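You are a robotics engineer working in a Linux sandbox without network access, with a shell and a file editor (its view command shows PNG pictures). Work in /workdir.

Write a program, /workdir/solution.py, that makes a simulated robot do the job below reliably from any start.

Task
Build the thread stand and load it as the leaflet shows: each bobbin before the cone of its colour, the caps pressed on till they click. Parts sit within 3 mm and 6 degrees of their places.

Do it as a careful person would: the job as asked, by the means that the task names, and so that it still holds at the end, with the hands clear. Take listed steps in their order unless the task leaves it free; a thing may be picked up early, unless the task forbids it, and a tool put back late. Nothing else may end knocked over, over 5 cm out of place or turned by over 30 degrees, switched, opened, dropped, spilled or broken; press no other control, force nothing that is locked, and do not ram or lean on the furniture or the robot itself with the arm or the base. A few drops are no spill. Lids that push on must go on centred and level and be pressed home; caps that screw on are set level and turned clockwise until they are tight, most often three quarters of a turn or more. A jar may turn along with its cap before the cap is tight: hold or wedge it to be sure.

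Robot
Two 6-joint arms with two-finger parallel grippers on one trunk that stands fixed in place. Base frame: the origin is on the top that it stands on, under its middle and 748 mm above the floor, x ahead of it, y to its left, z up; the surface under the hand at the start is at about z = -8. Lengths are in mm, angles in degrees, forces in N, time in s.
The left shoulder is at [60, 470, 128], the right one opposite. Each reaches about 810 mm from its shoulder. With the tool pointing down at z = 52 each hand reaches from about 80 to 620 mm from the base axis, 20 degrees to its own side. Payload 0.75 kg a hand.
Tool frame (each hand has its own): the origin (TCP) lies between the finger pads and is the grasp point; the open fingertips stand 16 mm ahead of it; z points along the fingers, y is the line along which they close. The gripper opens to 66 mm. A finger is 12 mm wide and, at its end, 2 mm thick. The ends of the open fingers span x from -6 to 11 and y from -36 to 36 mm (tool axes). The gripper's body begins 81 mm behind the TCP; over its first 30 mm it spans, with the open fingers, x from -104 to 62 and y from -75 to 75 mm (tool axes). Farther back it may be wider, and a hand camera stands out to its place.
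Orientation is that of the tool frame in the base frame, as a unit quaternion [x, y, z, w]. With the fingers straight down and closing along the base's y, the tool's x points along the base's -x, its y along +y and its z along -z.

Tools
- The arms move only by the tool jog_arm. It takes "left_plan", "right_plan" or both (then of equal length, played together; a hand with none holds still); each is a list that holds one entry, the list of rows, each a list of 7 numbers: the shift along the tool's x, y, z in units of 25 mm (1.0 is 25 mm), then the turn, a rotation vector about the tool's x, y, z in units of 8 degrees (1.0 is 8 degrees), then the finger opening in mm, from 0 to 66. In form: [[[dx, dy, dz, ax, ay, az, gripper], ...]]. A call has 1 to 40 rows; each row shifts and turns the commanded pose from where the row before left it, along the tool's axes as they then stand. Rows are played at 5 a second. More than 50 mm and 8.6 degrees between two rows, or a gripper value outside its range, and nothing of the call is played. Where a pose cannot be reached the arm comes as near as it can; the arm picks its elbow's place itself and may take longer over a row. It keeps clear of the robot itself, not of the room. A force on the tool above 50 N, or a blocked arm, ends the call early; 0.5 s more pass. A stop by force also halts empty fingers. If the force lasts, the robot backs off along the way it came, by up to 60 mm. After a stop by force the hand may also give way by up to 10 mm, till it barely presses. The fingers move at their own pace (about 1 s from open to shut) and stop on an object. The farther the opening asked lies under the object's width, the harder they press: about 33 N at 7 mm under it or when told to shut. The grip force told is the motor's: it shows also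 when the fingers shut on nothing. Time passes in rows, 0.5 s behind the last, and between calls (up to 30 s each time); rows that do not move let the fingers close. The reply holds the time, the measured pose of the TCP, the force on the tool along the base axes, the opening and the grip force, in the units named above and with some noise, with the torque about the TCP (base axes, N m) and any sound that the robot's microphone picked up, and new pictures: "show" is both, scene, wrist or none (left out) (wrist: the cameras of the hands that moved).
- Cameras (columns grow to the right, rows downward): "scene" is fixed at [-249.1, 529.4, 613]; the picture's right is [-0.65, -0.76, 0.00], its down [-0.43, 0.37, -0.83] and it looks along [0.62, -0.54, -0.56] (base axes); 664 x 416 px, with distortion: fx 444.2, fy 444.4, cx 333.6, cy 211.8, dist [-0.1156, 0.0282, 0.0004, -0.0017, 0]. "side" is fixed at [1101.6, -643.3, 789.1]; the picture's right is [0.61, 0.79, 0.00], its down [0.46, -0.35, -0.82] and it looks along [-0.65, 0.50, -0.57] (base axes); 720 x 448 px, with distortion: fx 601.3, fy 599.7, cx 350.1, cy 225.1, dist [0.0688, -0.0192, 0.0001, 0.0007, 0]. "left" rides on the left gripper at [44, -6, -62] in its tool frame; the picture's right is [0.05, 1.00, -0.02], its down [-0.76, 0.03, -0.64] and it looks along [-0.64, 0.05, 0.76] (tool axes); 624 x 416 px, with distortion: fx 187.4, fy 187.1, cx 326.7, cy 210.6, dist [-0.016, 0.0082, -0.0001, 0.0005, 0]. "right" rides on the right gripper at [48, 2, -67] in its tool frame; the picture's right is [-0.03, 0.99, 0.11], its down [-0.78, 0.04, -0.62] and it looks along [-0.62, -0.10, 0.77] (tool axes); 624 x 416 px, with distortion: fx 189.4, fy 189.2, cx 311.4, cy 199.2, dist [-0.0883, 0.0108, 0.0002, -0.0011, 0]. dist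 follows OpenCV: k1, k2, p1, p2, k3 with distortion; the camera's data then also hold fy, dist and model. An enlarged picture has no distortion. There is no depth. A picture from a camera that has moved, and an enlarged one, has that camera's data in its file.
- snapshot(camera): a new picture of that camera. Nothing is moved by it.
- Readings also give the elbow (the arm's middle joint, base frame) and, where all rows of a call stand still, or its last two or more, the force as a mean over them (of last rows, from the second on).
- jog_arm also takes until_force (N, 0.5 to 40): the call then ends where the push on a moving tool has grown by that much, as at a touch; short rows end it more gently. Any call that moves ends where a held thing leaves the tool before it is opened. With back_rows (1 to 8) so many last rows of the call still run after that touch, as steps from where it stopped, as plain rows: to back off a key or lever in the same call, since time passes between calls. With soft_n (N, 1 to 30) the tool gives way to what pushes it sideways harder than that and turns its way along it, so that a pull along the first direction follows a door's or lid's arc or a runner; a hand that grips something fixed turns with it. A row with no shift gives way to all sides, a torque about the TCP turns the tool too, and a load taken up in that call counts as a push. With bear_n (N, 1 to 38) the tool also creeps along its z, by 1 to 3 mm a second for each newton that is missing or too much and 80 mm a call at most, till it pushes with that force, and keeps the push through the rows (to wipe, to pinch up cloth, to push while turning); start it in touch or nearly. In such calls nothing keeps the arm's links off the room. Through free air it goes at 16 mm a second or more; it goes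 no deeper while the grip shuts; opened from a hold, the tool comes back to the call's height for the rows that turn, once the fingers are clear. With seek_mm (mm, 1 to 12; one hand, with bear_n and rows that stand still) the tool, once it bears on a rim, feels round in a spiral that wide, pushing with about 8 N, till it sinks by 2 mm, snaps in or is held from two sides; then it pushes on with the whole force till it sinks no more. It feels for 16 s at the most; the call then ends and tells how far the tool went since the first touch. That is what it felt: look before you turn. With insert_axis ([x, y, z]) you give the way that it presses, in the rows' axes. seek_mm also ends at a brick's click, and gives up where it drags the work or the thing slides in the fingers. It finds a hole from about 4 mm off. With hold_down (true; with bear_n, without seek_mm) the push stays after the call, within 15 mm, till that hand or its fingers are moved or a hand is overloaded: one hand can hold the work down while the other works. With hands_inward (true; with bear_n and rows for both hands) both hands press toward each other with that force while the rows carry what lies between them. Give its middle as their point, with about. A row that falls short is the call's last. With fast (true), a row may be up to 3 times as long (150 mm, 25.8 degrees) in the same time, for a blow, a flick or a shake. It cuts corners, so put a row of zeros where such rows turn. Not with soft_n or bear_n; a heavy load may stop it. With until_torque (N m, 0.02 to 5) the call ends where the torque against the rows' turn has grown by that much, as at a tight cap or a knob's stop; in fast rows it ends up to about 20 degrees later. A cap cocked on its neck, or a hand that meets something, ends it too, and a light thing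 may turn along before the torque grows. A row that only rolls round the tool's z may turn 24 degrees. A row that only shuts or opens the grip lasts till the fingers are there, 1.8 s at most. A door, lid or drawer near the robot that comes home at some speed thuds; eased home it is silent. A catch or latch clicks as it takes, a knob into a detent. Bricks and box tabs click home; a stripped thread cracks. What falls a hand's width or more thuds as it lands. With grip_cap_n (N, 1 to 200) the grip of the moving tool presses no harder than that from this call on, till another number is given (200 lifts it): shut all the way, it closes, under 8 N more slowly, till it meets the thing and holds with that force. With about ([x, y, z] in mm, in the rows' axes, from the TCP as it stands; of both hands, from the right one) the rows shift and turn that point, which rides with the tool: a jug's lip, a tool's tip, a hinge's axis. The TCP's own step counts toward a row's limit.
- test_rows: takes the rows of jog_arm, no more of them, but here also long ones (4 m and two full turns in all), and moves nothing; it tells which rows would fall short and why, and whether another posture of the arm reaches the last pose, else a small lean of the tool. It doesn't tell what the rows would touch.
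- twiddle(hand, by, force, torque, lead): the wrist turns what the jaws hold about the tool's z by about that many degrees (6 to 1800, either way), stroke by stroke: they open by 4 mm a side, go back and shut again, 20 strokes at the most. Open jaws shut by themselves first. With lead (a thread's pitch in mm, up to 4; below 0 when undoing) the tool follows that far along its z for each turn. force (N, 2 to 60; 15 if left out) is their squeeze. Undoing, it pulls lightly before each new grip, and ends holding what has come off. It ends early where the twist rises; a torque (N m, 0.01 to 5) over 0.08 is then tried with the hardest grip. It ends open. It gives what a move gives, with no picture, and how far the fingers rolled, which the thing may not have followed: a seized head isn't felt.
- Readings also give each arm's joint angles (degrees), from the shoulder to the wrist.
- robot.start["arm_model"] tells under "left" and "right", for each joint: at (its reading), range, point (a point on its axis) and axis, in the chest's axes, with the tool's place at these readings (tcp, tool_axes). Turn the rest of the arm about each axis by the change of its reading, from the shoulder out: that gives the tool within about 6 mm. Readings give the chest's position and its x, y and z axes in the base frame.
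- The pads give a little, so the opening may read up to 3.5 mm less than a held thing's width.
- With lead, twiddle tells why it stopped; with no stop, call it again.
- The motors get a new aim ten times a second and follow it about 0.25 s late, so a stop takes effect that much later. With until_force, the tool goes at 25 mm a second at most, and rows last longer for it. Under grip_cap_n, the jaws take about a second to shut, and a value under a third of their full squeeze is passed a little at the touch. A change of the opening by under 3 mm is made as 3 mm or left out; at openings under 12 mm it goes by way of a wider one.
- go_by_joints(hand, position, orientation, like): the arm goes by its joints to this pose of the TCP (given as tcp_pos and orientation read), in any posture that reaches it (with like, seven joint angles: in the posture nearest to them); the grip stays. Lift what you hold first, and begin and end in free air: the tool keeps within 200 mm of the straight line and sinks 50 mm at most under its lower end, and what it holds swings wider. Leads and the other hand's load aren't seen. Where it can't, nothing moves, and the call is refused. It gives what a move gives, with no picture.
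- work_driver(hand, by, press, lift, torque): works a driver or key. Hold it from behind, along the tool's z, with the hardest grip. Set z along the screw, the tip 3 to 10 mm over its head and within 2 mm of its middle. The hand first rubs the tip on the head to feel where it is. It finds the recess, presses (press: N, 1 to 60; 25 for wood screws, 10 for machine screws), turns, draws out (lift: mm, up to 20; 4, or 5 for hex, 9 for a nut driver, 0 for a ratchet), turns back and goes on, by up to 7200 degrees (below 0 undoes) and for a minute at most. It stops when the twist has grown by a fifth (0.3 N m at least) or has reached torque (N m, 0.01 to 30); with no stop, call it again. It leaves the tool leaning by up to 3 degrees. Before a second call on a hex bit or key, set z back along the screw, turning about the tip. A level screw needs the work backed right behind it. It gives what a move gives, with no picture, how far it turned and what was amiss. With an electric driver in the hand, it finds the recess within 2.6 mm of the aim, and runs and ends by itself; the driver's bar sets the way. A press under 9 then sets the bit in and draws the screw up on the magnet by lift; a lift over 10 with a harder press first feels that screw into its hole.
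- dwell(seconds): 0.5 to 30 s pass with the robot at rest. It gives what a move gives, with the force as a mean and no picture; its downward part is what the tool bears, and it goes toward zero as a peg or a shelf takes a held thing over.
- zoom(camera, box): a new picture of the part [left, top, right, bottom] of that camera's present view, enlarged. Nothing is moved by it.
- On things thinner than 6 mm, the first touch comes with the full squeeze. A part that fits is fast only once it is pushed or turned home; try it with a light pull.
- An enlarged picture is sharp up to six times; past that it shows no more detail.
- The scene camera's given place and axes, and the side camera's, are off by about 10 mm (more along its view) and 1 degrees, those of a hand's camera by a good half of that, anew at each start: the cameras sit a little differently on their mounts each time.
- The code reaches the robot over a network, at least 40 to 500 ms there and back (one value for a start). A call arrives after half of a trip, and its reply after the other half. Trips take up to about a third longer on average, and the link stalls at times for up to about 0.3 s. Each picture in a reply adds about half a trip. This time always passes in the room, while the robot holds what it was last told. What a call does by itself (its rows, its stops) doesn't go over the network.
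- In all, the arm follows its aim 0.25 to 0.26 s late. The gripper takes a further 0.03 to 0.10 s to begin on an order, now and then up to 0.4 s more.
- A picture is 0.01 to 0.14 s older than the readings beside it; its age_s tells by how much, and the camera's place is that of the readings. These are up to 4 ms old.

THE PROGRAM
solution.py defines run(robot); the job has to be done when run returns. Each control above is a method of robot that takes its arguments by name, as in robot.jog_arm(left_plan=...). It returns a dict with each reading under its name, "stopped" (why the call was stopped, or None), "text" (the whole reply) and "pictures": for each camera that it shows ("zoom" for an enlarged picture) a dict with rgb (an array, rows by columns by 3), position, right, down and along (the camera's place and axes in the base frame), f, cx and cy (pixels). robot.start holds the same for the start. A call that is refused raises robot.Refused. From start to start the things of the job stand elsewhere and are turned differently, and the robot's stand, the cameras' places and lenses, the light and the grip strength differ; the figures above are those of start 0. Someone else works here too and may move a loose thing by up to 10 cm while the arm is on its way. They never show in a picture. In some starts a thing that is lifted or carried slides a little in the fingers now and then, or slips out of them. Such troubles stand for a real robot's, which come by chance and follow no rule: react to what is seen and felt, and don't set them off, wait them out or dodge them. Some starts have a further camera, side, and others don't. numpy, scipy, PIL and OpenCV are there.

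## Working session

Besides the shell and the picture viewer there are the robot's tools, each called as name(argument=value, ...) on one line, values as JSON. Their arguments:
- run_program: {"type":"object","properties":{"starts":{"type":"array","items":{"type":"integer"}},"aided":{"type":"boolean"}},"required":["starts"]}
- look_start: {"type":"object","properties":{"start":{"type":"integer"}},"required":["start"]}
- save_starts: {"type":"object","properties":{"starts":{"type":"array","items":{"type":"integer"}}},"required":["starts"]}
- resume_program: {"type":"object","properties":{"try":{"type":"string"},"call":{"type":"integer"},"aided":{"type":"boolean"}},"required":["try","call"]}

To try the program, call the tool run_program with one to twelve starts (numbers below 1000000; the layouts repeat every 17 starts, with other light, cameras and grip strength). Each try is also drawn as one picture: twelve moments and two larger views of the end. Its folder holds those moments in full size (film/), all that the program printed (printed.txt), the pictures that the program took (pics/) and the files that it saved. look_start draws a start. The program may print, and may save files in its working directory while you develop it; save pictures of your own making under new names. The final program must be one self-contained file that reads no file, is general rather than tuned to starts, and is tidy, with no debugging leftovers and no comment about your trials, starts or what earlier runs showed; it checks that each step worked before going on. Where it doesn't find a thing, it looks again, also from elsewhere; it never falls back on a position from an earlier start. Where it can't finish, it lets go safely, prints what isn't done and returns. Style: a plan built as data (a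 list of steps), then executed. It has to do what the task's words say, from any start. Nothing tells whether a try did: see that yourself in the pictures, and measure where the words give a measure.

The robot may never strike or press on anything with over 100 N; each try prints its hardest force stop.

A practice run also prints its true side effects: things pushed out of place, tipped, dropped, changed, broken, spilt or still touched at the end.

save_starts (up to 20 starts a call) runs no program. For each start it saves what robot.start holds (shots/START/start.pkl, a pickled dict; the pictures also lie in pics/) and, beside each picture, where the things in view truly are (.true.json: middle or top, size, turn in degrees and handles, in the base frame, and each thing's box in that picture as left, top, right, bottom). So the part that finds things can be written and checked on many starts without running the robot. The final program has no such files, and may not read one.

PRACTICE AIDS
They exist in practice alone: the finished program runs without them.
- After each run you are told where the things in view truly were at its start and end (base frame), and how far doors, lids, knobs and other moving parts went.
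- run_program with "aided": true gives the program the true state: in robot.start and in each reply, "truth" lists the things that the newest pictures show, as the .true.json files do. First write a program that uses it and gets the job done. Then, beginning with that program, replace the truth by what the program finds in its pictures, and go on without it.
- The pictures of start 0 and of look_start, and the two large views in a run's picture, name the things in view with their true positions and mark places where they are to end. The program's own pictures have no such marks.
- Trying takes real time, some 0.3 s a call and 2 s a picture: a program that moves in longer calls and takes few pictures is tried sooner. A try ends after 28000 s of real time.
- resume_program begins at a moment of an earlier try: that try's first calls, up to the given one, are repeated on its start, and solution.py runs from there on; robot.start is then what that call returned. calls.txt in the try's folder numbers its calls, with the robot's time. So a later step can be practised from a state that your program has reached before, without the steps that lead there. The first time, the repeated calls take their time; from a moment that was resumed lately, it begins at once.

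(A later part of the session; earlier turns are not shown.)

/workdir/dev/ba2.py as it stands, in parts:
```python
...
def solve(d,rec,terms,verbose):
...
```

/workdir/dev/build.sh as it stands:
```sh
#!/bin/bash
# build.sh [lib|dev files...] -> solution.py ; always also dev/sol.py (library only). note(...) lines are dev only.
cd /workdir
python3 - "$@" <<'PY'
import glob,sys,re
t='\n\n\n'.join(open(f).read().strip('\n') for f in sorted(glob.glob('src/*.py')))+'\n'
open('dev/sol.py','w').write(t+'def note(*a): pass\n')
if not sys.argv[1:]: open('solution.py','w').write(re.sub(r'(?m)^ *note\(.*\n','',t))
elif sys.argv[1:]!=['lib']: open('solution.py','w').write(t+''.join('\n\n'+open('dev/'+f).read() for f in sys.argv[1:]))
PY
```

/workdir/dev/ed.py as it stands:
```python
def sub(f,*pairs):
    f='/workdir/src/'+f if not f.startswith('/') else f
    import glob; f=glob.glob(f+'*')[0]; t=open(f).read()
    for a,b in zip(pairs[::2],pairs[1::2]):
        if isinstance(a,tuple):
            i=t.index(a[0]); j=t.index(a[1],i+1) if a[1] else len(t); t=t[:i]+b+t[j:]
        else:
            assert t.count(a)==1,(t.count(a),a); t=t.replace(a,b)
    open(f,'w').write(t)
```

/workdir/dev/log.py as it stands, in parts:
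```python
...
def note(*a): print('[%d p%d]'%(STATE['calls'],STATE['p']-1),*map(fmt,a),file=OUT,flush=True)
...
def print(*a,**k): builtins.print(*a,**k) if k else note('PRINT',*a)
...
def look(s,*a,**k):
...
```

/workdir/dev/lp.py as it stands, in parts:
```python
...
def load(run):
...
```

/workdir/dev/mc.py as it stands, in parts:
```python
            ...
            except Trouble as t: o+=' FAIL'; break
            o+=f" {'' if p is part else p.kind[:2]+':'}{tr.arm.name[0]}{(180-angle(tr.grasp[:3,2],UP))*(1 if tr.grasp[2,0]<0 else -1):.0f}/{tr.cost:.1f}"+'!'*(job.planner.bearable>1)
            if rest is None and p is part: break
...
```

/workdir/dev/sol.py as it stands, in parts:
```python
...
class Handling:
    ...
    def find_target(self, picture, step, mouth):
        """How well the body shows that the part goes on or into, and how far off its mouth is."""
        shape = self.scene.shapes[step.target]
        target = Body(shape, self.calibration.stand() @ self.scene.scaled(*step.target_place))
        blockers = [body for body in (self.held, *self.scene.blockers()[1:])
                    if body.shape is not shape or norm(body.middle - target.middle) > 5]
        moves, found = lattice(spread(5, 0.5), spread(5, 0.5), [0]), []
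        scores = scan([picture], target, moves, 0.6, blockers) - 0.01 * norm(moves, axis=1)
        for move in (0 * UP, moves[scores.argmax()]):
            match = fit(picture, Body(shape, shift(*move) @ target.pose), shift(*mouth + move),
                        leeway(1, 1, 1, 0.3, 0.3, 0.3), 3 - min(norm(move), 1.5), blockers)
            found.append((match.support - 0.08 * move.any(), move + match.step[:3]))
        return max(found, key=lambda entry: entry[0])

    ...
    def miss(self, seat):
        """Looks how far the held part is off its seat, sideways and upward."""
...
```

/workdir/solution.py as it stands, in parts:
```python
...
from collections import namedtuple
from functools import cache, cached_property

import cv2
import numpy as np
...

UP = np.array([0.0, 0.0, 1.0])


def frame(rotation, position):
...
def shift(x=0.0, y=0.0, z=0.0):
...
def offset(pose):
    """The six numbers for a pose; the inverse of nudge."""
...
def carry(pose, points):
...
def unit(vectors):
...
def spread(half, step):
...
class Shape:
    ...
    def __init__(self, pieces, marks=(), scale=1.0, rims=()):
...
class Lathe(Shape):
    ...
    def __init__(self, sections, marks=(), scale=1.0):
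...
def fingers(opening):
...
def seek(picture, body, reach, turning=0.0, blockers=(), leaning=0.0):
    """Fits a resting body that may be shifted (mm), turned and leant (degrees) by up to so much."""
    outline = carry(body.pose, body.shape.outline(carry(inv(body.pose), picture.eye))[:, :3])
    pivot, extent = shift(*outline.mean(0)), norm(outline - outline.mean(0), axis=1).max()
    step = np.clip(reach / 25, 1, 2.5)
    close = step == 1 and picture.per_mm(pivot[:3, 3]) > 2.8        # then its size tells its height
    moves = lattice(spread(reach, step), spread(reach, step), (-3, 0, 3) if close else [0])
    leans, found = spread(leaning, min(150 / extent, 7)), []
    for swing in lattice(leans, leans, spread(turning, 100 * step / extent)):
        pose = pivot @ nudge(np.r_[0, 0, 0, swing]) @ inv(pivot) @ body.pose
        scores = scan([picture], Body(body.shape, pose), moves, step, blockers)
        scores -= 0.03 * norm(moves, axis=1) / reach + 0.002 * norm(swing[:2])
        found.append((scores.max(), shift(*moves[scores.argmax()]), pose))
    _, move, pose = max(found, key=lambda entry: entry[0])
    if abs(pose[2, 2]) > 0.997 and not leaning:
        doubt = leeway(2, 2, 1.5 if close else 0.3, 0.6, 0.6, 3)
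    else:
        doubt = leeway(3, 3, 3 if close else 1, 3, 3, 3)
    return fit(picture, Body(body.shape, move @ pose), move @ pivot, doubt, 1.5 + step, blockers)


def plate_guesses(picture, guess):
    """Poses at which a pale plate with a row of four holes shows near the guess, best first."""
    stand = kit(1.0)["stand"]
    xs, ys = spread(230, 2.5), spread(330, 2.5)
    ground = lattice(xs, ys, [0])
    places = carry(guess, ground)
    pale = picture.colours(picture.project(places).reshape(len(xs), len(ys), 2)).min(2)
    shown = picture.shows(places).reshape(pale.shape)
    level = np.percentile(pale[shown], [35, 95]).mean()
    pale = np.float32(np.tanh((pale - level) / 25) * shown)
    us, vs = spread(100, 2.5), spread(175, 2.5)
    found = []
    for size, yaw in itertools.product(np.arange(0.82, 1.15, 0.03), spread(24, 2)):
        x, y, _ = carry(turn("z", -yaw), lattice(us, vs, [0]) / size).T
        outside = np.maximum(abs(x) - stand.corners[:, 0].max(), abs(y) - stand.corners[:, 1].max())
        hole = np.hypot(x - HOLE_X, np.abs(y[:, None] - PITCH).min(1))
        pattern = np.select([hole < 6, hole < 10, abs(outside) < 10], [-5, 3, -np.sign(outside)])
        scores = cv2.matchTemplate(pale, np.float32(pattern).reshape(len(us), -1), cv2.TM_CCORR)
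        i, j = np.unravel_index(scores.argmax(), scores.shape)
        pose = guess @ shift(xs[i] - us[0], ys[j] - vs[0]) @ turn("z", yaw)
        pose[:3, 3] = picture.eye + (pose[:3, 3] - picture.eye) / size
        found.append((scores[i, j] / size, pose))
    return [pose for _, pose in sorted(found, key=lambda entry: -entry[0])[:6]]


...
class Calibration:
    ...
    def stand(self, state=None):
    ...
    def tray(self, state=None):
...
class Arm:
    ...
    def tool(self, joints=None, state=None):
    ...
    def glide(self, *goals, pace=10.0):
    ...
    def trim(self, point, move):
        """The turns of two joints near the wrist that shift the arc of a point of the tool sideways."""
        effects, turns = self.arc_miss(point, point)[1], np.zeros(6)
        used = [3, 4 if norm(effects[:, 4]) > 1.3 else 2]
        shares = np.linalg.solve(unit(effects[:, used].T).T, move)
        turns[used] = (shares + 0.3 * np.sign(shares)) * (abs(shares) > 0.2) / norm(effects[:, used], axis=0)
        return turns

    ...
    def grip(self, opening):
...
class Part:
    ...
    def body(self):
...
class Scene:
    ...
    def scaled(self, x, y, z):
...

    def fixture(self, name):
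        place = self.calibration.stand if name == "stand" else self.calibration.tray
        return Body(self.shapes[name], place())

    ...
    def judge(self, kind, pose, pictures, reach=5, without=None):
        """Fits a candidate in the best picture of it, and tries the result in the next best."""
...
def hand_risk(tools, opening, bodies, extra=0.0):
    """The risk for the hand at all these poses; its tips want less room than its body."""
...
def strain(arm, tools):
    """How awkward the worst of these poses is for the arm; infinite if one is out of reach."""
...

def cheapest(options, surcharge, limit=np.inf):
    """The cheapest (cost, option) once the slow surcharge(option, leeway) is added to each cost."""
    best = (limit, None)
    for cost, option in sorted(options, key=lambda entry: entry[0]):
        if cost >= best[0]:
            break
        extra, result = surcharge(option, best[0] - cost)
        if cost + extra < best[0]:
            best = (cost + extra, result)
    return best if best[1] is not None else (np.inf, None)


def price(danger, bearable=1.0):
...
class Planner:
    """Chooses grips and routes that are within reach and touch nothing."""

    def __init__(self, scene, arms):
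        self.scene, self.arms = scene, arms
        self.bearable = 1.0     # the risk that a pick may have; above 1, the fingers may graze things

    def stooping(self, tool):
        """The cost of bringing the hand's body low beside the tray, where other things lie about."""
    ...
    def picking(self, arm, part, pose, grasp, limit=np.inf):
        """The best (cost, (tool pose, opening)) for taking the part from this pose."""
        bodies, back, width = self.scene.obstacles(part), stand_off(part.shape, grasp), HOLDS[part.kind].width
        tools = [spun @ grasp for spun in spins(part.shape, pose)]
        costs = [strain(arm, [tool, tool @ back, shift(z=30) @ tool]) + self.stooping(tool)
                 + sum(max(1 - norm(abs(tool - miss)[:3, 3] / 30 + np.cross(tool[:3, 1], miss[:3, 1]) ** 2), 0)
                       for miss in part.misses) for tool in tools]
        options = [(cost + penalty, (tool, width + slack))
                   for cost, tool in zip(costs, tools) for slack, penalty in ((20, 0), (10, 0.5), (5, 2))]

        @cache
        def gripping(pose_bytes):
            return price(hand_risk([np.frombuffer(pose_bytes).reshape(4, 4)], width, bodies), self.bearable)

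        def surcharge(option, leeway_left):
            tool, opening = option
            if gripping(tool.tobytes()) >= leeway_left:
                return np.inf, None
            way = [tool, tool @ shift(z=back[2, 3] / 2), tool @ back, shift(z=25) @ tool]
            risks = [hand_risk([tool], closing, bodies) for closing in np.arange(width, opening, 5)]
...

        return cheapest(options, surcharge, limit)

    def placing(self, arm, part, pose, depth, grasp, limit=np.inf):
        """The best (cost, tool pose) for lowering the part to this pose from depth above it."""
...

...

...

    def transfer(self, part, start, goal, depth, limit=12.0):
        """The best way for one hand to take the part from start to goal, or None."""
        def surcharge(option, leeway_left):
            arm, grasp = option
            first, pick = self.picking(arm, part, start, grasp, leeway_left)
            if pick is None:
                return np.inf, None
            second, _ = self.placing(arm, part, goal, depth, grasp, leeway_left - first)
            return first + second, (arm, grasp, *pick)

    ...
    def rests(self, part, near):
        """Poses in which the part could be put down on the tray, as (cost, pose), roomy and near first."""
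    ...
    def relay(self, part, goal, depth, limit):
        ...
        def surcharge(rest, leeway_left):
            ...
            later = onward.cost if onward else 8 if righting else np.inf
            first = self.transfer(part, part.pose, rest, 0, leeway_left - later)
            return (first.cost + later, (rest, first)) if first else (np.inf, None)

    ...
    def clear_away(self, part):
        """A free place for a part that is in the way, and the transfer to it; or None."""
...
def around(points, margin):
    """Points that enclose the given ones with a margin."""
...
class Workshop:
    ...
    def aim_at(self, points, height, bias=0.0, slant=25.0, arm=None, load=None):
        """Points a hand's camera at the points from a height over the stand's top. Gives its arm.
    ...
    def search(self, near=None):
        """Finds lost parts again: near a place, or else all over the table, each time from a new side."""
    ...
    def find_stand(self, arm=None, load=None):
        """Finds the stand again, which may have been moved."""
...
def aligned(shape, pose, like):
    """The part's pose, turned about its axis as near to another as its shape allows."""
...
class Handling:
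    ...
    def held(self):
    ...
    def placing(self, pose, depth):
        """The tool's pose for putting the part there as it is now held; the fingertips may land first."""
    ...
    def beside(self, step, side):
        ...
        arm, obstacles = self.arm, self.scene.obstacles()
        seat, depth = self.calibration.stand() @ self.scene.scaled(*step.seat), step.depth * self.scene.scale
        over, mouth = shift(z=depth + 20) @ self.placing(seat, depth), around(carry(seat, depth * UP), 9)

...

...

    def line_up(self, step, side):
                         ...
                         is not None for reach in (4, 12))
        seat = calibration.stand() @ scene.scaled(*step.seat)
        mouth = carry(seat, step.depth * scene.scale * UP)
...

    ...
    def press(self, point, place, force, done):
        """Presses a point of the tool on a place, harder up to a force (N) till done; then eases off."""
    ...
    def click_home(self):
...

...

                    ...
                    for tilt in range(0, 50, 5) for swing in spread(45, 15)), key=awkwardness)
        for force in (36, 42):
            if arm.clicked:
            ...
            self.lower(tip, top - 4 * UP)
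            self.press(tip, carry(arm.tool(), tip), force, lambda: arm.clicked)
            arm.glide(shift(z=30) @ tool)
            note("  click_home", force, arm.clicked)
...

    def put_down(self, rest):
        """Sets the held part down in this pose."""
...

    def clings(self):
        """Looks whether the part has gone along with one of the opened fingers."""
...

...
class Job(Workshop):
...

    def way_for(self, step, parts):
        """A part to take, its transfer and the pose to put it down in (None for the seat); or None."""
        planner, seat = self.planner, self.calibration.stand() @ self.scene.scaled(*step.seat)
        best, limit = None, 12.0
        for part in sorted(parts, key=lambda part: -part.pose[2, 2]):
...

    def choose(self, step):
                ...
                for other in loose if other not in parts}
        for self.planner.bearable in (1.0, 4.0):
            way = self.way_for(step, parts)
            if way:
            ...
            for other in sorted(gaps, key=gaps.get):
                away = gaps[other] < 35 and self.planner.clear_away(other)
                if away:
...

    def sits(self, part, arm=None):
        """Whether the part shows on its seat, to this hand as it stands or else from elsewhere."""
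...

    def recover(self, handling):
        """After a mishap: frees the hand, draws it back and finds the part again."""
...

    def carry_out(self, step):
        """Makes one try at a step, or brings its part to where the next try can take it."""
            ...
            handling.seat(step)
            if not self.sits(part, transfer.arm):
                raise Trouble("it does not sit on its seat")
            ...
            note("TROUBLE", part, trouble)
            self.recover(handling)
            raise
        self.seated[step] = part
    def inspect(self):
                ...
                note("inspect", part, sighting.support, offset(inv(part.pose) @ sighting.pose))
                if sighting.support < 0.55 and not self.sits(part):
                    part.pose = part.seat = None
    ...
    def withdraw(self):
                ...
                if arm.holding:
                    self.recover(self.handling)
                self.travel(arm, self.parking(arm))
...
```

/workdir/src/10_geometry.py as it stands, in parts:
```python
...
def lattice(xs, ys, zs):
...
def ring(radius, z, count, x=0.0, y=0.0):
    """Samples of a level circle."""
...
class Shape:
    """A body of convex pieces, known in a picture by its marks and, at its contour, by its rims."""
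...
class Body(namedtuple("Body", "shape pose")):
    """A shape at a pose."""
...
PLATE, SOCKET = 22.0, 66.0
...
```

View /tmp/a.png

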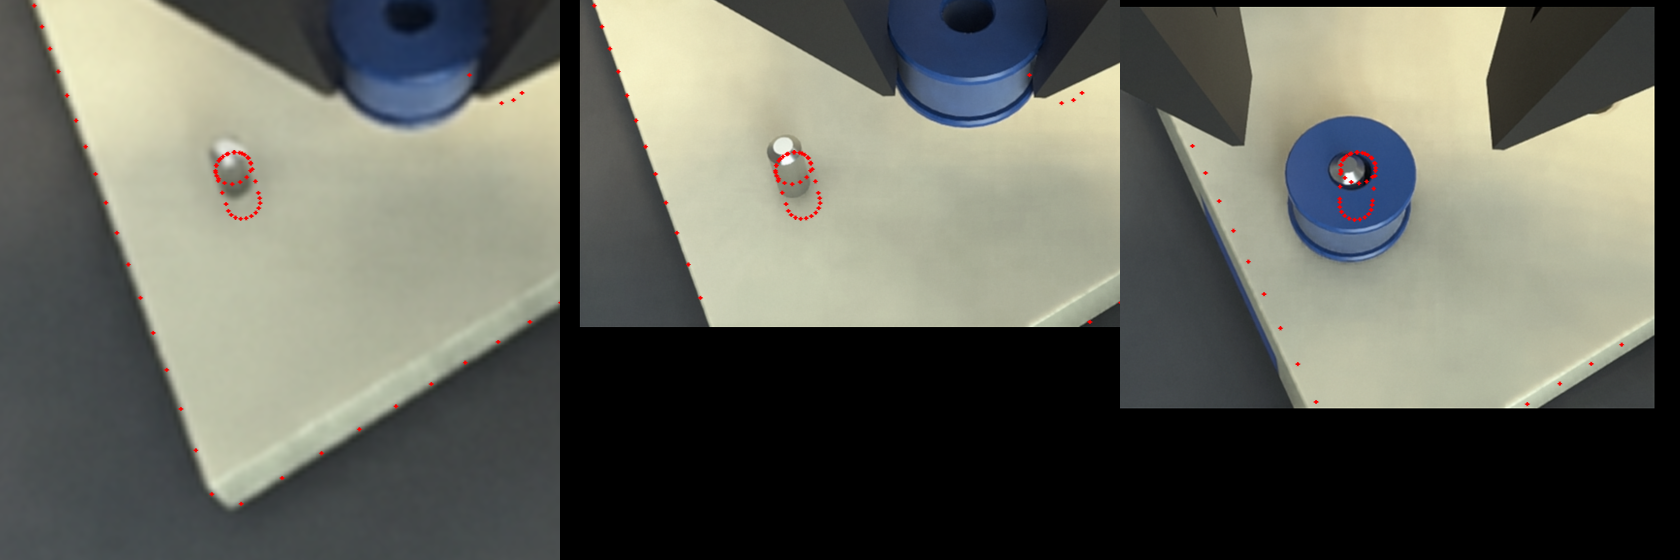

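```bash
cd /workdir/dev && python3 - <<'EOF'
import sys; sys.path.insert(0,'/workdir/dev')
from ed import sub
sub('10','''        "hole": Shape([lattice((-9, 9), (-9, 9), (-PLATE, 0))], [ring(5.4, 0, 30)], scale),
''','')
sub('60','sighting.support < 0.58 or part.colour','sighting.support < 0.53 or part.colour',
'''        if best.support > 0.6:
            self.load = Body(shape, inv(tool) @ best.pose)
        return best.support > 0.6''','''        if best.support < 0.52:
            return False
        self.load = Body(shape, inv(tool) @ best.pose)
        return True''',
'if sighting.support > 0.55 and max(norm(miss[:2]), abs(miss[2]), norm(miss[3:])) < 4.5:','if sighting.support > 0.52 and norm(miss[:2]) < 5.5 and max(abs(miss[2]), norm(miss[3:])) < 4.5:')
EOF
cat > pk2.py <<'EOF'
import sys,re,glob,numpy as np
np.set_printoptions(precision=1,suppress=True,linewidth=170)
num=lambda s:[float(x) for x in re.findall(r'-?\d+\.?\d*',s)]
rows=[]
for f in sorted(sum((glob.glob('/workdir/runs/'+a+'*/o.txt') for a in sys.argv[1:]),[])):
    for l in open(f):
        m=re.match(r'\[(\d+) p(-?\d+)\] +(\S+) ?(.*)',l)
        c,p,k,r=m.groups(); w=r.split(); v=num(r)
        if k=='pick': kind=w[1]; s=1 if w[2]=='right' else -1; R=np.array([[.55,s*.83],[-s*.83,.55]])
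        elif k=='poise': po=v
        elif k=='peck': rows.append(dict(kind=kind,po=-R@po[2:4],gap=po[1],at=R@v[:2],z=v[2],tag=f.split('/')[3][9:]+'p'+p,w=[]))
        elif k=='wiggle': rows[-1]['w']+=[*R@v[:2],v[2]]
        elif k=='miss': rows[-1]['miss']=R@v[:2]
for kind in('bobbin','pin','cone','cap','mast','bar'):
    K=[r for r in rows if r['kind']==kind]; ok=[r for r in K if r['z']<-5]
    print(kind,len(ok),'/',len(K),'ok: poised',np.mean([r['po'] for r in ok],0),'at',np.mean([r['at'] for r in ok],0),'final',np.mean([r['miss'] for r in ok if 'miss' in r],0))
    for r in K:
        if r['z']>=-5: print('   ',r['tag'],'poised',r['po'],'gap %.1f'%r['gap'],'at',r['at'],r['z'],'w',np.array(r['w']),'final',r.get('miss'))
EOF
python3 pk2.py 023
```

```text
bobbin 25 / 32 ok: poised [-0.3 -0. ] at [-0.8 -0. ] final [-0.3  0.1]
    155p43 poised [ 0.1 -0.1] gap 1.9 at [ 0.6 -0.1] -1.0 w [-0.7  0.  -5.9] final [-0.1  0. ]
    156p43 poised [-0.1  0. ] gap 2.5 at [ 0.6 -0.3] -0.8 w [-0.4 -0.1 -7.2] final [-0.8  0.3]
    158p31 poised [0.  0.5] gap 0.8 at [0.2 0.2] -0.7 w [-1.4 -0.1 -8.3] final [-0.5  0.4]
    158p43 poised [-0.  -0.4] gap 3.8 at [1.5 1.2] -0.1 w [-1.3  1.5 -6. ] final [-0.9  0.8]
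    159p25 poised [-0.1  0.4] gap 2.0 at [-0.2  0.6] -0.5 w [-1.2 -0.1 -8. ] final [0.9 0. ]
    159p43 poised [-0.6 -0.3] gap 0.7 at [ 1.  -0.4] 0.6 w [-0.8  0.1 -6.3] final [-0.7 -0.1]
    164p45 poised [-0.1 -0.4] gap 2.9 at [1.7 0.2] 0.5 w [-0.7 -0.1 -7. ] final [0.7 0.2]
pin 22 / 32 ok: poised [-0.4  0.2] at [-1. -0.] final [0.1 0.1]
    153p49 poised [-3.3  2.6] gap 0.6 at [0.7 2.2] 0.2 w [-1.5 -0.8 -5.6] final [0.5 0. ]
    155p54 poised [ 0.1 -0.1] gap 2.5 at [ 1.5 -0.2] -0.2 w [-0.1  0.2 -9.3] final [-0.1  0.1]
    158p55 poised [-0.1  0.1] gap 2.3 at [2.  0.1] -0.8 w [-2.8  0.9 -9.9] final [-0.3  0.3]
    158p65 poised [0.2 0.2] gap 0.9 at [-1.  -0.3] -1.0 w [-2.6  0.  -8.9] final [ 0.2 -0. ]
    159p49 poised [-0.3  0.4] gap 3.1 at [ 2.  -0.1] 0.5 w [-1.7 -0.4 -6. ] final [0.4 0.3]
    163p55 poised [1.7 0.2] gap 0.8 at [0.9 0.3] -1.4 w [-1.   0.1 -6.1] final [-0.1 -0.4]
    163p60 poised [ 0.4 -0.4] gap 1.4 at [-1.1 -0.4] -1.3 w [-1.2 -0.3 -8. ] final [0.4 0.4]
    164p51 poised [ 0.  -0.4] gap 2.6 at [ 2.2 -1.1] -1.1 w [ -2.7   0.2 -13.2] final [-0.2 -0.2]
    164p61 poised [0.2 0.5] gap 3.4 at [ 2.7 -0.2] -0.7 w [-1.9 -0.1 -8.9] final [ 0.9 -0.1]
    164p68 poised [-0.1  0.2] gap 2.2 at [1.8 0.9] 0.5 w [ 0.9 -0.2  0.2 -1.2 -1.  -5.8] final [-0.1  0.8]
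cone 36 / 36 ok: poised [-0.2  0.1] at [-0.6  0.2] final [0.4 0.1]
cap 20 / 34 ok: poised [-0.2  0. ] at [-0.8 -0. ] final [ 0.9 -0.1]
    155p99 poised [-0.  -0.6] gap 1.8 at [ 1.8 -0.1] -0.4 w [-0.4  0.8 -9.9] final [0.7 0. ]
    156p107 poised [ 0.2 -0.2] gap 0.5 at [ 1.4 -0.3] -0.9 w [-1.6 -0.1 -8.4] final [ 1.5 -0.3]
    156p119 poised [0.6 0.1] gap 2.0 at [2.7 0.5] 0.6 w [1.  0.4 0.4 0.4 0.4 0.1] final None
    156p121 poised [ 0.2 -0.6] gap 3.0 at [0.7 0.9] -1.7 w [-1.2  0.4 -8.2] final [1.4 0.1]
    158p94 poised [ 0.1 -0.6] gap 3.3 at [ 2.2 -0.7] -0.3 w [ -0.9   0.5 -10. ] final [0.2 0.9]
    158p100 poised [-0.1  0.4] gap 3.4 at [0.4 0.7] -0.5 w [  0.1  -0.3 -10.6] final [ 0.3 -0.6]
    158p112 poised [0.  0.2] gap 2.2 at [1.9 0.3] 0.3 w [-1.7  0.7 -6.6] final [ 1.2 -0.2]
    159p143 poised [-0.2 -0.2] gap 2.0 at [ 2.2 -0.5] 1.0 w [ 0.1  0.2  0.6  0.5 -0.3  0.8] final None
    159p145 poised [-0.5  0.1] gap 1.3 at [ 1.5 -0.5] -1.0 w [ -2.    0.2 -10.1] final [ 2.7 -0.3]
    159p151 poised [ 0.1 -0.3] gap 1.5 at [0.9 0.4] -1.5 w [ -1.1  -0.4 -10.2] final [ 1.5 -0.1]
    161p91 poised [0.4 0. ] gap 3.6 at [ 1.7 -0. ] -0.2 w [-1.7  0.5 -9.5] final [ 1.2 -0.1]
    161p97 poised [0.5 0. ] gap 3.7 at [ 2.4 -0.9] -0.4 w [-2.3  0.7 -9.1] final [1.7 0.2]
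    161p103 poised [ 1.2 -0.1] gap 0.8 at [ 1.2 -0.1] 0.8 w [-0.5  0.2 -6.2] final [ 0.2 -0.5]
    163p106 poised [ 0.2 -0. ] gap 3.9 at [ 1.5 -0.3] -0.8 w [-1.6  0.1 -6.6] final [0.7 0. ]
mast 7 / 8 ok: poised [-0.1 -0.1] at [0.9 0.1] final [ 1.3 -0.1]
    156p127 poised [-1.2 -0.9] gap 0.5 at [-0.9 -0.8] -2.9 w [-0.5  0.6 -7.7] final [3.6 0.4]
bar 8 / 8 ok: poised [-0.3  0.2] at [0.3 0.4] final [0.6 0.2]
```

```bash
cd /workdir/dev && for f in ../runs/02[23]_*/o.txt; do echo -n "${f:17:3}: "; grep -h " press \(36\|42\)" $f | awk '{printf "%s/%s%s %s %s  ", $4,$5,$6,$7,$8}'; echo; done; grep -B16 "click_home 36 False" ../runs/022_start149/o.txt | cut -c1-100; grep -h '!!' ../runs/02[23]_*/o.txt | cut -d' ' -f3- | sed 's/[0-9.]\+/N/g' | sort | uniq -c | sort -rn | cut -c1-200 | head
```

```text
137: 36/11.00[-0.5 1.1 -0.9]  36/9.80[-0.2 -0.3 -1.3]  36/10.30[-0.1 -0.8 -1.0]  36/4.50[0.0 0.0 0.0]  
140: 36/25.00[-0.2 1.3 -1.9]  36/23.30[-0.5 2.8 -2.0]  36/24.50[0.1 0.3 -1.6]  36/15.50[-0.1 -0.2 -1.0]  
143: 36/15.60[-0.7 1.6 -1.6]  36/11.00[0.3 -0.1 -1.2]  36/6.30[0.0 0.0 0.0]  36/21.40[-0.1 -0.3 -1.3]  
145: 36/10.60[-0.3 1.4 -1.4]  36/14.10[-0.1 0.4 -1.3]  36/10.80[-0.6 0.5 -0.4]  36/10.00[-0.3 0.2 -1.1]  
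147: 
149: 36/35.00[-1.5 3.0 -2.0]  36/36.00[-1.9 1.4 -1.5]  42/28.50[-1.0 2.5 -2.3]  36/25.40[0.2 0.7 -1.2]  36/29.10[0.1 0.8 -1.2]  
150: 36/27.50[-1.4 1.5 -2.8]  36/22.10[-0.9 1.3 -1.7]  36/22.20[-0.3 -0.3 -1.3]  36/20.40[0.2 -0.0 -1.2]  
152: 36/9.50[0.1 1.5 -1.6]  36/15.90[-0.7 1.8 -1.9]  36/15.00[-0.3 0.3 -1.2]  36/16.10[0.2 0.0 -1.0]  
153: 36/16.50[-0.8 2.2 -1.5]  36/15.50[-0.1 0.0 -1.2]  36/17.90[0.2 -1.1 -1.3]  
155: 36/10.00[0.2 -0.4 -1.0]  36/11.20[-0.6 0.6 -1.1]  36/8.40[-0.3 0.3 -1.0]  36/12.00[0.2 -0.6 -0.5]  
156: 36/22.70[-0.9 2.1 -2.1]  36/29.30[-1.6 1.2 -2.4]  36/25.70[-0.1 0.5 -1.6]  36/23.60[0.6 0.5 -1.3]  
158: 36/17.20[-0.5 1.8 -1.7]  36/20.70[-0.4 1.2 -1.5]  36/15.10[-0.8 0.4 -1.2]  36/19.60[0.4 0.0 -1.0]  
159: 36/25.70[-0.8 2.4 -2.2]  36/24.50[-0.1 1.5 -1.6]  36/26.10[0.1 -0.1 -1.2]  36/25.30[-0.2 0.9 -1.4]  
161: 36/15.30[-0.5 1.1 -1.7]  36/16.50[-0.4 2.0 -1.5]  36/17.30[-0.1 -0.3 -1.3]  36/14.90[-0.0 -0.7 -1.4]  
163: 36/17.30[-0.7 0.6 -2.0]  36/16.30[-0.3 0.4 -1.3]  36/22.60[-0.3 -0.2 -1.6]  36/19.20[0.2 -0.7 -1.5]  
164: 36/29.50[-1.4 1.7 -1.8]  36/27.90[-1.5 0.1 -2.0]  36/23.90[-0.7 0.4 -1.4]  36/22.20[-0.2 -0.4 -1.2]  
[552 p101]     poise 6 -0.86 [-0.9 0.3] [1.1 -3.0 2.1] 0.60
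[554 p101]   peck [0.1 0.3 -6.3] -1.20 1.29
[560 p102]   load 0.95 94 [0.1 -0.3 0.2 0.2 -0.1 -0.0]
[560 p102]   miss [0.5 -1.3 1.6] 1.46
[560 p102]    press 0 5.00 [0.5 -1.3 1.6]
[562 p102]   home [0.7 -1.3 1.8] False
[564 p103]   free [1.0 0.0 -2.0] 0.62
[567 p104]   sits grey cap None 0.92 [0.6 0.2 2.1 0.0 -0.1 0.0]
[575 p104]     poise 5 1.27 [-0.0 0.2] [-1.5 2.3 3.4] 0.20
[577 p104]       push 8.50 [-1.3 1.8 -0.4]
[578 p104]       push 17.20 [-1.7 1.2 -1.0]
[579 p104]       push 21.60 [-1.9 1.3 -1.1]
[580 p104]       push 25.70 [-2.2 1.8 -1.3]
[581 p104]       push 32.30 [-1.9 1.3 -1.5]
[582 p104]       push 36.00 [-1.9 1.4 -1.5]
[582 p104]    press 36 36.00 [-1.9 1.4 -1.5]
[585 p104]   click_home 36 False
     60    !! ['heard: snap']
```

```bash
cd /workdir/runs && grep -l "left the tool" */o.txt */printed.txt 2>/dev/null; for f in $(grep -l "left the tool" 01[3-9]*/o.txt); do echo $f; grep -B3 -m2 '!!.*left the tool' $f | cut -c1-150; done; grep -h "  load" 02[23]*/o.txt 019*/o.txt | tr -d '[]' | awk '{d=sqrt($6^2+$7^2+$8^2); a=sqrt($9^2+$10^2); if(d>4||a>5) print}' | head -20
```

```text
019_start126/o.txt
007_start0/printed.txt
019_start126/o.txt
[227 p51]       off [2.1 0.1 1.0]
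[228 p51]       off [0.2 0.4 0.6]
[229 p51]   at [0.6 0.8 0.4]
[232 p51]    !! ['heard: thud', 'stopped in row 8 (left hand): the held thing left the tool; the commanded pose is now the measured one']
315 p67   load 0.92 150 4.5 0.0 -0.9 0.0 -4.2 0.0
231 p53   load 0.97 104 -4.3 0.4 0.6 0.2 3.1 0.0
307 p66   load 0.75 46 0.2 0.5 -5.2 0.2 -3.1 -0.1
726 p120   load 0.73 98 3.4 0.1 0.2 0.4 -5.4 0.1
923 p174   load 0.98 91 0.5 -3.2 -2.8 -0.5 -0.1 -0.0
961 p136   load 0.97 93 -2.0 0.6 -4.2 -0.0 2.2 -0.1
64 p24   load 0.92 103 -2.7 0.3 4.0 1.2 2.5 -0.1
```

```bash
cd /workdir/dev && cat > /tmp/e.py <<'EOF'
import sys; sys.path.insert(0,'/workdir/dev')
from ed import sub
sub('60','for force in (36, 42):','for force in (36, 42, 42):',
'''            self.press(tip, carry(arm.tool(), tip), force, lambda: arm.clicked)
''','''            with contextlib.suppress(Trouble):      # a stop by force only ends this push
                self.press(tip, carry(arm.tool(), tip), force, lambda: arm.clicked)
''',
('    def recover(','    def carry_out('),'''    def release(self, handling):
        """Sets down what the hand holds, or else just opens it. Tells whether the part was set down."""
        arm = handling.arm
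        for _, rest in sorted(self.planner.rests(handling.part, handling.held.middle), key=first):
            with contextlib.suppress(Trouble):
                if arm.holding:
                    handling.put_down(rest)
                    return True
        arm.grip(max(arm.order, handling.width + 11))
        return False

    def recover(self, handling, step):
        """After a mishap: frees the hand and finds the part again."""
        part, seat = handling.part, self.scene.scaled(*step.seat)
        in_hand = part.pose is None
        near = handling.held.middle if in_hand else part.body.middle
        if self.release(handling):
            return
        if in_hand and norm((carry(inv(self.calibration.stand() @ seat), near))[:2]) < 15:
            part.seat = seat
            fell_on_seat, part.seat = self.sits(part), None
            if fell_on_seat:
                return
        part.pose = part.seat = None
        self.search(near)

''','self.recover(handling)\n','self.recover(handling, step)\n','self.recover(self.handling)','self.release(self.handling)',
'def way_for(self, step, parts):','def way_for(self, planner, step, parts):',
'''        planner, seat = self.planner, self.calibration.stand() @ self.scene.scaled(*step.seat)
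        best, limit = None, 12.0''','''        seat = self.calibration.stand() @ self.scene.scaled(*step.seat)
        best, limit = None, 12.0''',
'''        for self.planner.bearable in (1.0, 4.0):
            way = self.way_for(step, parts)''','''        for planner in (self.planner, Planner(self.scene, self.arms, bearable=4.0)):
            way = self.way_for(planner, step, parts)''','self.planner.clear_away(other)','planner.clear_away(other)')
sub('50','''    def __init__(self, scene, arms):
        self.scene, self.arms = scene, arms
        self.bearable = 1.0     #''','''    def __init__(self, scene, arms, bearable=1.0):
        self.scene, self.arms = scene, arms
        self.bearable = bearable    #''',
('        costs = [strain(arm, [tool, tool @ back, shift(z=30) @ tool])','    def placing('),'''        options = [(strain(arm, [tool, tool @ back, shift(z=30) @ tool]) + self.stooping(tool)
                    + sum(likeness(tool, miss) for miss in part.misses), tool) for tool in tools]

        def surcharge(tool, leeway_left):
            way = [tool, tool @ shift(z=back[2, 3] / 2), tool @ back, shift(z=25) @ tool]

            def opened(opening, _):
                risks = [hand_risk([tool], closing, bodies) for closing in np.arange(width, opening, 5)]
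                return price(max(hand_risk(way, opening, bodies), *risks), self.bearable), (tool, opening)

            if price(hand_risk([tool], width, bodies), self.bearable) >= leeway_left:
                return np.inf, None
            return cheapest([(0, width + 20), (0.5, width + 10), (2, width + 5)], opened, leeway_left)

        return cheapest(options, surcharge, limit)

''','def cheapest(','''def likeness(tool, other):
    """How alike two grips are: 1 if they are the same, 0 if they are well apart or crosswise."""
    return max(1 - norm(abs(tool - other)[:3, 3] / 30 + np.cross(tool[:3, 1], other[:3, 1]) ** 2), 0)


def cheapest(''',
'''            first, pick = self.picking(arm, part, start, grasp, leeway_left)''','''            taking, pick = self.picking(arm, part, start, grasp, leeway_left)''',
'''            second, _ = self.placing(arm, part, goal, depth, grasp, leeway_left - first)
            return first + second,''','''            putting, _ = self.placing(arm, part, goal, depth, grasp, leeway_left - taking)
            return taking + putting,''',
'''            first = self.transfer(part, part.pose, rest, 0, leeway_left - later)
            return (first.cost + later, (rest, first)) if first else''','''            transfer = self.transfer(part, part.pose, rest, 0, leeway_left - later)
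            return (transfer.cost + later, (rest, transfer)) if transfer else''')
sub('00','from functools import cache, cached_property\n','from functools import cache, cached_property\nfrom operator import itemgetter\n')
sub('10','UP = np.array([0.0, 0.0, 1.0])\n','UP = np.array([0.0, 0.0, 1.0])\nfirst = itemgetter(0)\n')
import glob
for f in glob.glob('/workdir/src/*.py'):
    t=open(f).read(); t=t.replace('key=lambda entry: -entry[0]','key=first, reverse=True').replace('key=lambda entry: entry[0])','key=first)'); open(f,'w').write(t)
EOF
python3 /tmp/e.py && sed -i "s/+'!'\*(job.planner.bearable>1)//" mc.py && ./build.sh && awk 'length>116{print FILENAME":"NR": "length": "$0}' ../solution.py; grep -n "\bfirst\b" ../solution.py | grep -v "key=first" | cut -c1-130; wc -l ../solution.py; python3 -m pyflakes ../solution.py 2>&1 | head
```

```text
../solution.py:987: 117:             cv2.fillConvexPoly(self.heights, cv2.convexHull(np.int32(piece[:, :2] + self.ORIGIN)), piece[:, 2].max())
../solution.py:1319: 119:         spots = carry(scene.calibration.tray(), scene.scale * lattice(spread(110, 20) - 20, spread(340, 20), [-PLATE]))
../solution.py:1568: 118:                 arm.observe(picture, stand.shape, calibration.stand, 4, 0.5, blockers, inv(picture.pose) @ match.pose)
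../solution.py:1708: 118:             hidden = view.blocked(mouth, [(fingers(arm.opening + 4), tool), (self.load.shape, tool @ self.load.pose)])
3:The hand cameras are first calibrated on the stand and on the fingers. Each part is then found,
25:first = itemgetter(0)
493:    first sought within reach (mm). The match's support is the share of the outline that found one.
556:    """Poses at which a pale plate with a row of four holes shows near the guess, best first."""
681:        # Rows count from the commanded pose, so that is first set to a known one.
746:        for first in range(0, len(aims), 40):
747:            poses = [self.aim, *aims[first:first + 40]]
1016:        """The bodies that can hide something, the stand first."""
1029:        """The pictures that show most of the surroundings of a place, the best first."""
1035:        """How a part would rest at each place: pairs of a pose at the first one and shifts from there."""
1317:        """Poses in which the part could be put down on the tray, as (cost, pose), roomy and near first."""
1390:# The places, in the tray's frame, that a survey looks at: first a quick round, then a thorough one.
1448:                if count % 3 == 0:      # the first views were weighed at a poor estimate
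1689:        """The tool's pose for putting the part there as it is now held; the fingertips may land first."""
1916:        """The next thing to do for a step; if its part is hemmed in, a neighbour is moved first."""
2051 ../solution.py
python3.13: No module named pyflakes
```

```bash
cd /workdir/dev && cat > /tmp/e.py <<'EOF'
import sys; sys.path.insert(0,'/workdir/dev')
from ed import sub
sub('30','''        for first in range(0, len(aims), 40):
            poses = [self.aim, *aims[first:first + 40]]''','''        for done in range(0, len(aims), 40):
            poses = [self.aim, *aims[done:done + 40]]''',
'np.linalg.solve(unit(effects[:, used].T).T, move)','np.linalg.lstsq(unit(effects[:, used].T).T, move, rcond=0.2)[0]')
sub('40','''            cv2.fillConvexPoly(self.heights, cv2.convexHull(np.int32(piece[:, :2] + self.ORIGIN)), piece[:, 2].max())''',
'''            footprint = cv2.convexHull(np.int32(piece[:, :2] + self.ORIGIN))
            cv2.fillConvexPoly(self.heights, footprint, piece[:, 2].max())''')
sub('50','''        spots = carry(scene.calibration.tray(), scene.scale * lattice(spread(110, 20) - 20, spread(340, 20), [-PLATE]))''',
'''        spots = scene.scale * lattice(spread(110, 20) - 20, spread(340, 20), [-PLATE])
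        spots = carry(scene.calibration.tray(), spots)''')
sub('55','''calibration.stand, 4, 0.5, blockers, inv(picture.pose) @ match.pose)''','''calibration.stand, 4, 0.5, blockers,
                            start=inv(picture.pose) @ match.pose)''')
sub('60','''[(fingers(arm.opening + 4), tool), (self.load.shape, tool @ self.load.pose)])''','''[(fingers(arm.opening + 4), tool),
                                          (self.load.shape, tool @ self.load.pose)])''',
('    def sits(','    def carry_out('),'''    def sits(self, part, step, arm=None):
        """Whether the part shows on the step's seat, to this hand as it stands or else from elsewhere."""
        for bias in [None] * bool(arm) + [-25, 25]:
            if bias == -25:
                self.find_stand()
            seat = self.scene.on_stand(step.seat)
            area = around(Body(part.shape, seat).corners, 18)
            if bias:
                arm = self.aim_at(area, step.seat[2] + part.shape.height + 130, bias, 35)
            sighting = self.scene.judge(part.kind, seat, [arm.look(area)], 5, part)
            miss = offset(inv(seat) @ aligned(part.shape, sighting.pose, seat))
            note("  sits", part, bias, sighting.support, miss)
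            if sighting.support > 0.52 and norm(miss[:2]) < 5.5 and max(abs(miss[2]), norm(miss[3:])) < 4.5:
                return True
        return False

    def recover(self, handling, step):
        """After a mishap: frees the hand and finds the part again, which may have fallen on its seat."""
        part, seat = handling.part, self.scene.on_stand(step.seat)
        near = handling.held.middle if part.pose is None else part.body.middle
        over_seat = part.pose is None and norm(near[:2] - seat[:2, 3]) < 15
        part.pose = part.seat = None
        handling.release()
        if part.pose is None and over_seat and self.sits(part, step):
            part.pose = self.scene.on_stand(step.seat)
        self.search(near)

''','''    def clings(self):''','''    def release(self):
        """Frees the hand: sets the part down on the tray if it is still held."""
        for _, rest in sorted(self.workshop.planner.rests(self.part, self.held.middle), key=first):
            with contextlib.suppress(Trouble):
                if self.arm.holding:
                    self.put_down(rest)
        if self.arm.order == 0:
            self.arm.grip(self.width + 11)
            self.arm.glide(self.arm.tool() @ shift(z=-30))

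    def clings(self):''','self.release(self.handling)','self.handling.release()',
'self.sits(part, transfer.arm)','self.sits(part, step, transfer.arm)','not self.sits(part):','not self.sits(part, step):',
'''        seat, depth = self.calibration.stand() @ self.scene.scaled(*step.seat), step''','''        seat, depth = self.scene.on_stand(step.seat), step''',
'''        seat = calibration.stand() @ scene.scaled(*step.seat)''','''        seat = scene.on_stand(step.seat)''',
'self.calibration.stand() @ self.scene.scaled(*step.target_place)','self.scene.on_stand(step.target_place)',
'''        seat = self.calibration.stand() @ self.scene.scaled(*step.seat)
        best, limit = None, 12.0''','''        seat, best, limit = self.scene.on_stand(step.seat), None, 12.0''')
sub('40','''    def fixture(self, name):''','''    def on_stand(self, place):
        """The pose of a place on the stand, which is given at the kit's nominal size."""
        return self.calibration.stand() @ self.scaled(*place)

    def fixture(self, name):''')
EOF
python3 /tmp/e.py && ./build.sh && awk 'length>112{print NR": "length": "$0}' ../solution.py; ./build.sh log.py; (python3 mc.py 14 1 2 3 4 5 6 7 101 102 103 | tr '\n' ';'); echo; grep -E "^(1|2|3|4|5|6|7|101|102|103) " /tmp/mc.txt | tr '\n' ';'
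```

```text
152: 114:         """The edge samples that show from the eye, each with the side (1 or -1; 0 for a mark) that is outside."""
159: 114:         return np.vstack([np.c_[contour, 1 - 2 * self.hides(beside, eye, 0)], np.c_[marks, np.zeros(len(marks))]])
765: 116:         lengths = [max(norm(a[:3, 3] - b[:3, 3]) / pace, np.abs(p - q).sum() / 8, np.abs(p - q)[:2].max() / 3, 0.05)
826: 114:         trim = weights * (levers.T @ np.linalg.solve(levers * weights @ levers.T + 0.01 * np.eye(3), 0.75 * miss))
865: 114:         miss, sizes = np.clip(self.arc_miss(point, place)[0], -3, 3), radius * np.sin(np.linspace(0.4, np.pi, 14))
1474: 115:         for hand_used, swing, tilt in itertools.product([arm] if arm else self.arms, spread(100, 20), (0, 15, 30)):
1 cone [  24 -126   32] ax1.0/0 r25/0.3 0s;2 cap [-100  157   -9] ax0.0/68 l55/2.5 0s;3 cap [-44  12  12] ax0.0/172 l-35/6.6 15s;4 cap [-84 341  -9] ax0.0/172 l75/5.7 4s;5 cone [ 112 -201   11] ax1.0/0 r15/0.0 0s;6 pin [-11 275   1] ax-0.4/119 l-95/5.0> l65/3.1 16s;7 mast [ 89 306   3] ax0.0/109 l55/1.4 0s;101 pin [ 31 144   2] ax0.2/-28 l-65/6.1 8s;102 pin [ 85 142  -5] ax-0.2/167 l65/5.0 6s;103 cone [  67 -174   -3] ax-0.1/91 r75/4.9 2s;
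1 cone [  24 -126   32] ax1.0/0 r25/0.3 0s;2 cap [-100  157   -9] ax0.0/68 l55/2.5 0s;3 cap [-44  12  12] ax0.0/172 l-35/6.6! 15s;4 cap [-84 341  -9] ax0.0/172 l75/5.7 4s;5 cone [ 112 -201   11] ax1.0/0 r15/0.0 0s;6 pin [-11 275   1] ax-0.4/119 l-95/5.0> l65/3.1 16s;7 mast [ 89 306   3] ax0.0/109 l55/1.4 0s;101 pin [ 31 144   2] ax0.2/-28 l-65/6.1 8s;102 pin [ 85 142  -5] ax-0.2/167 l65/5.0 6s;103 cone [  67 -174   -3] ax-0.1/91 r75/4.9 2s;
```

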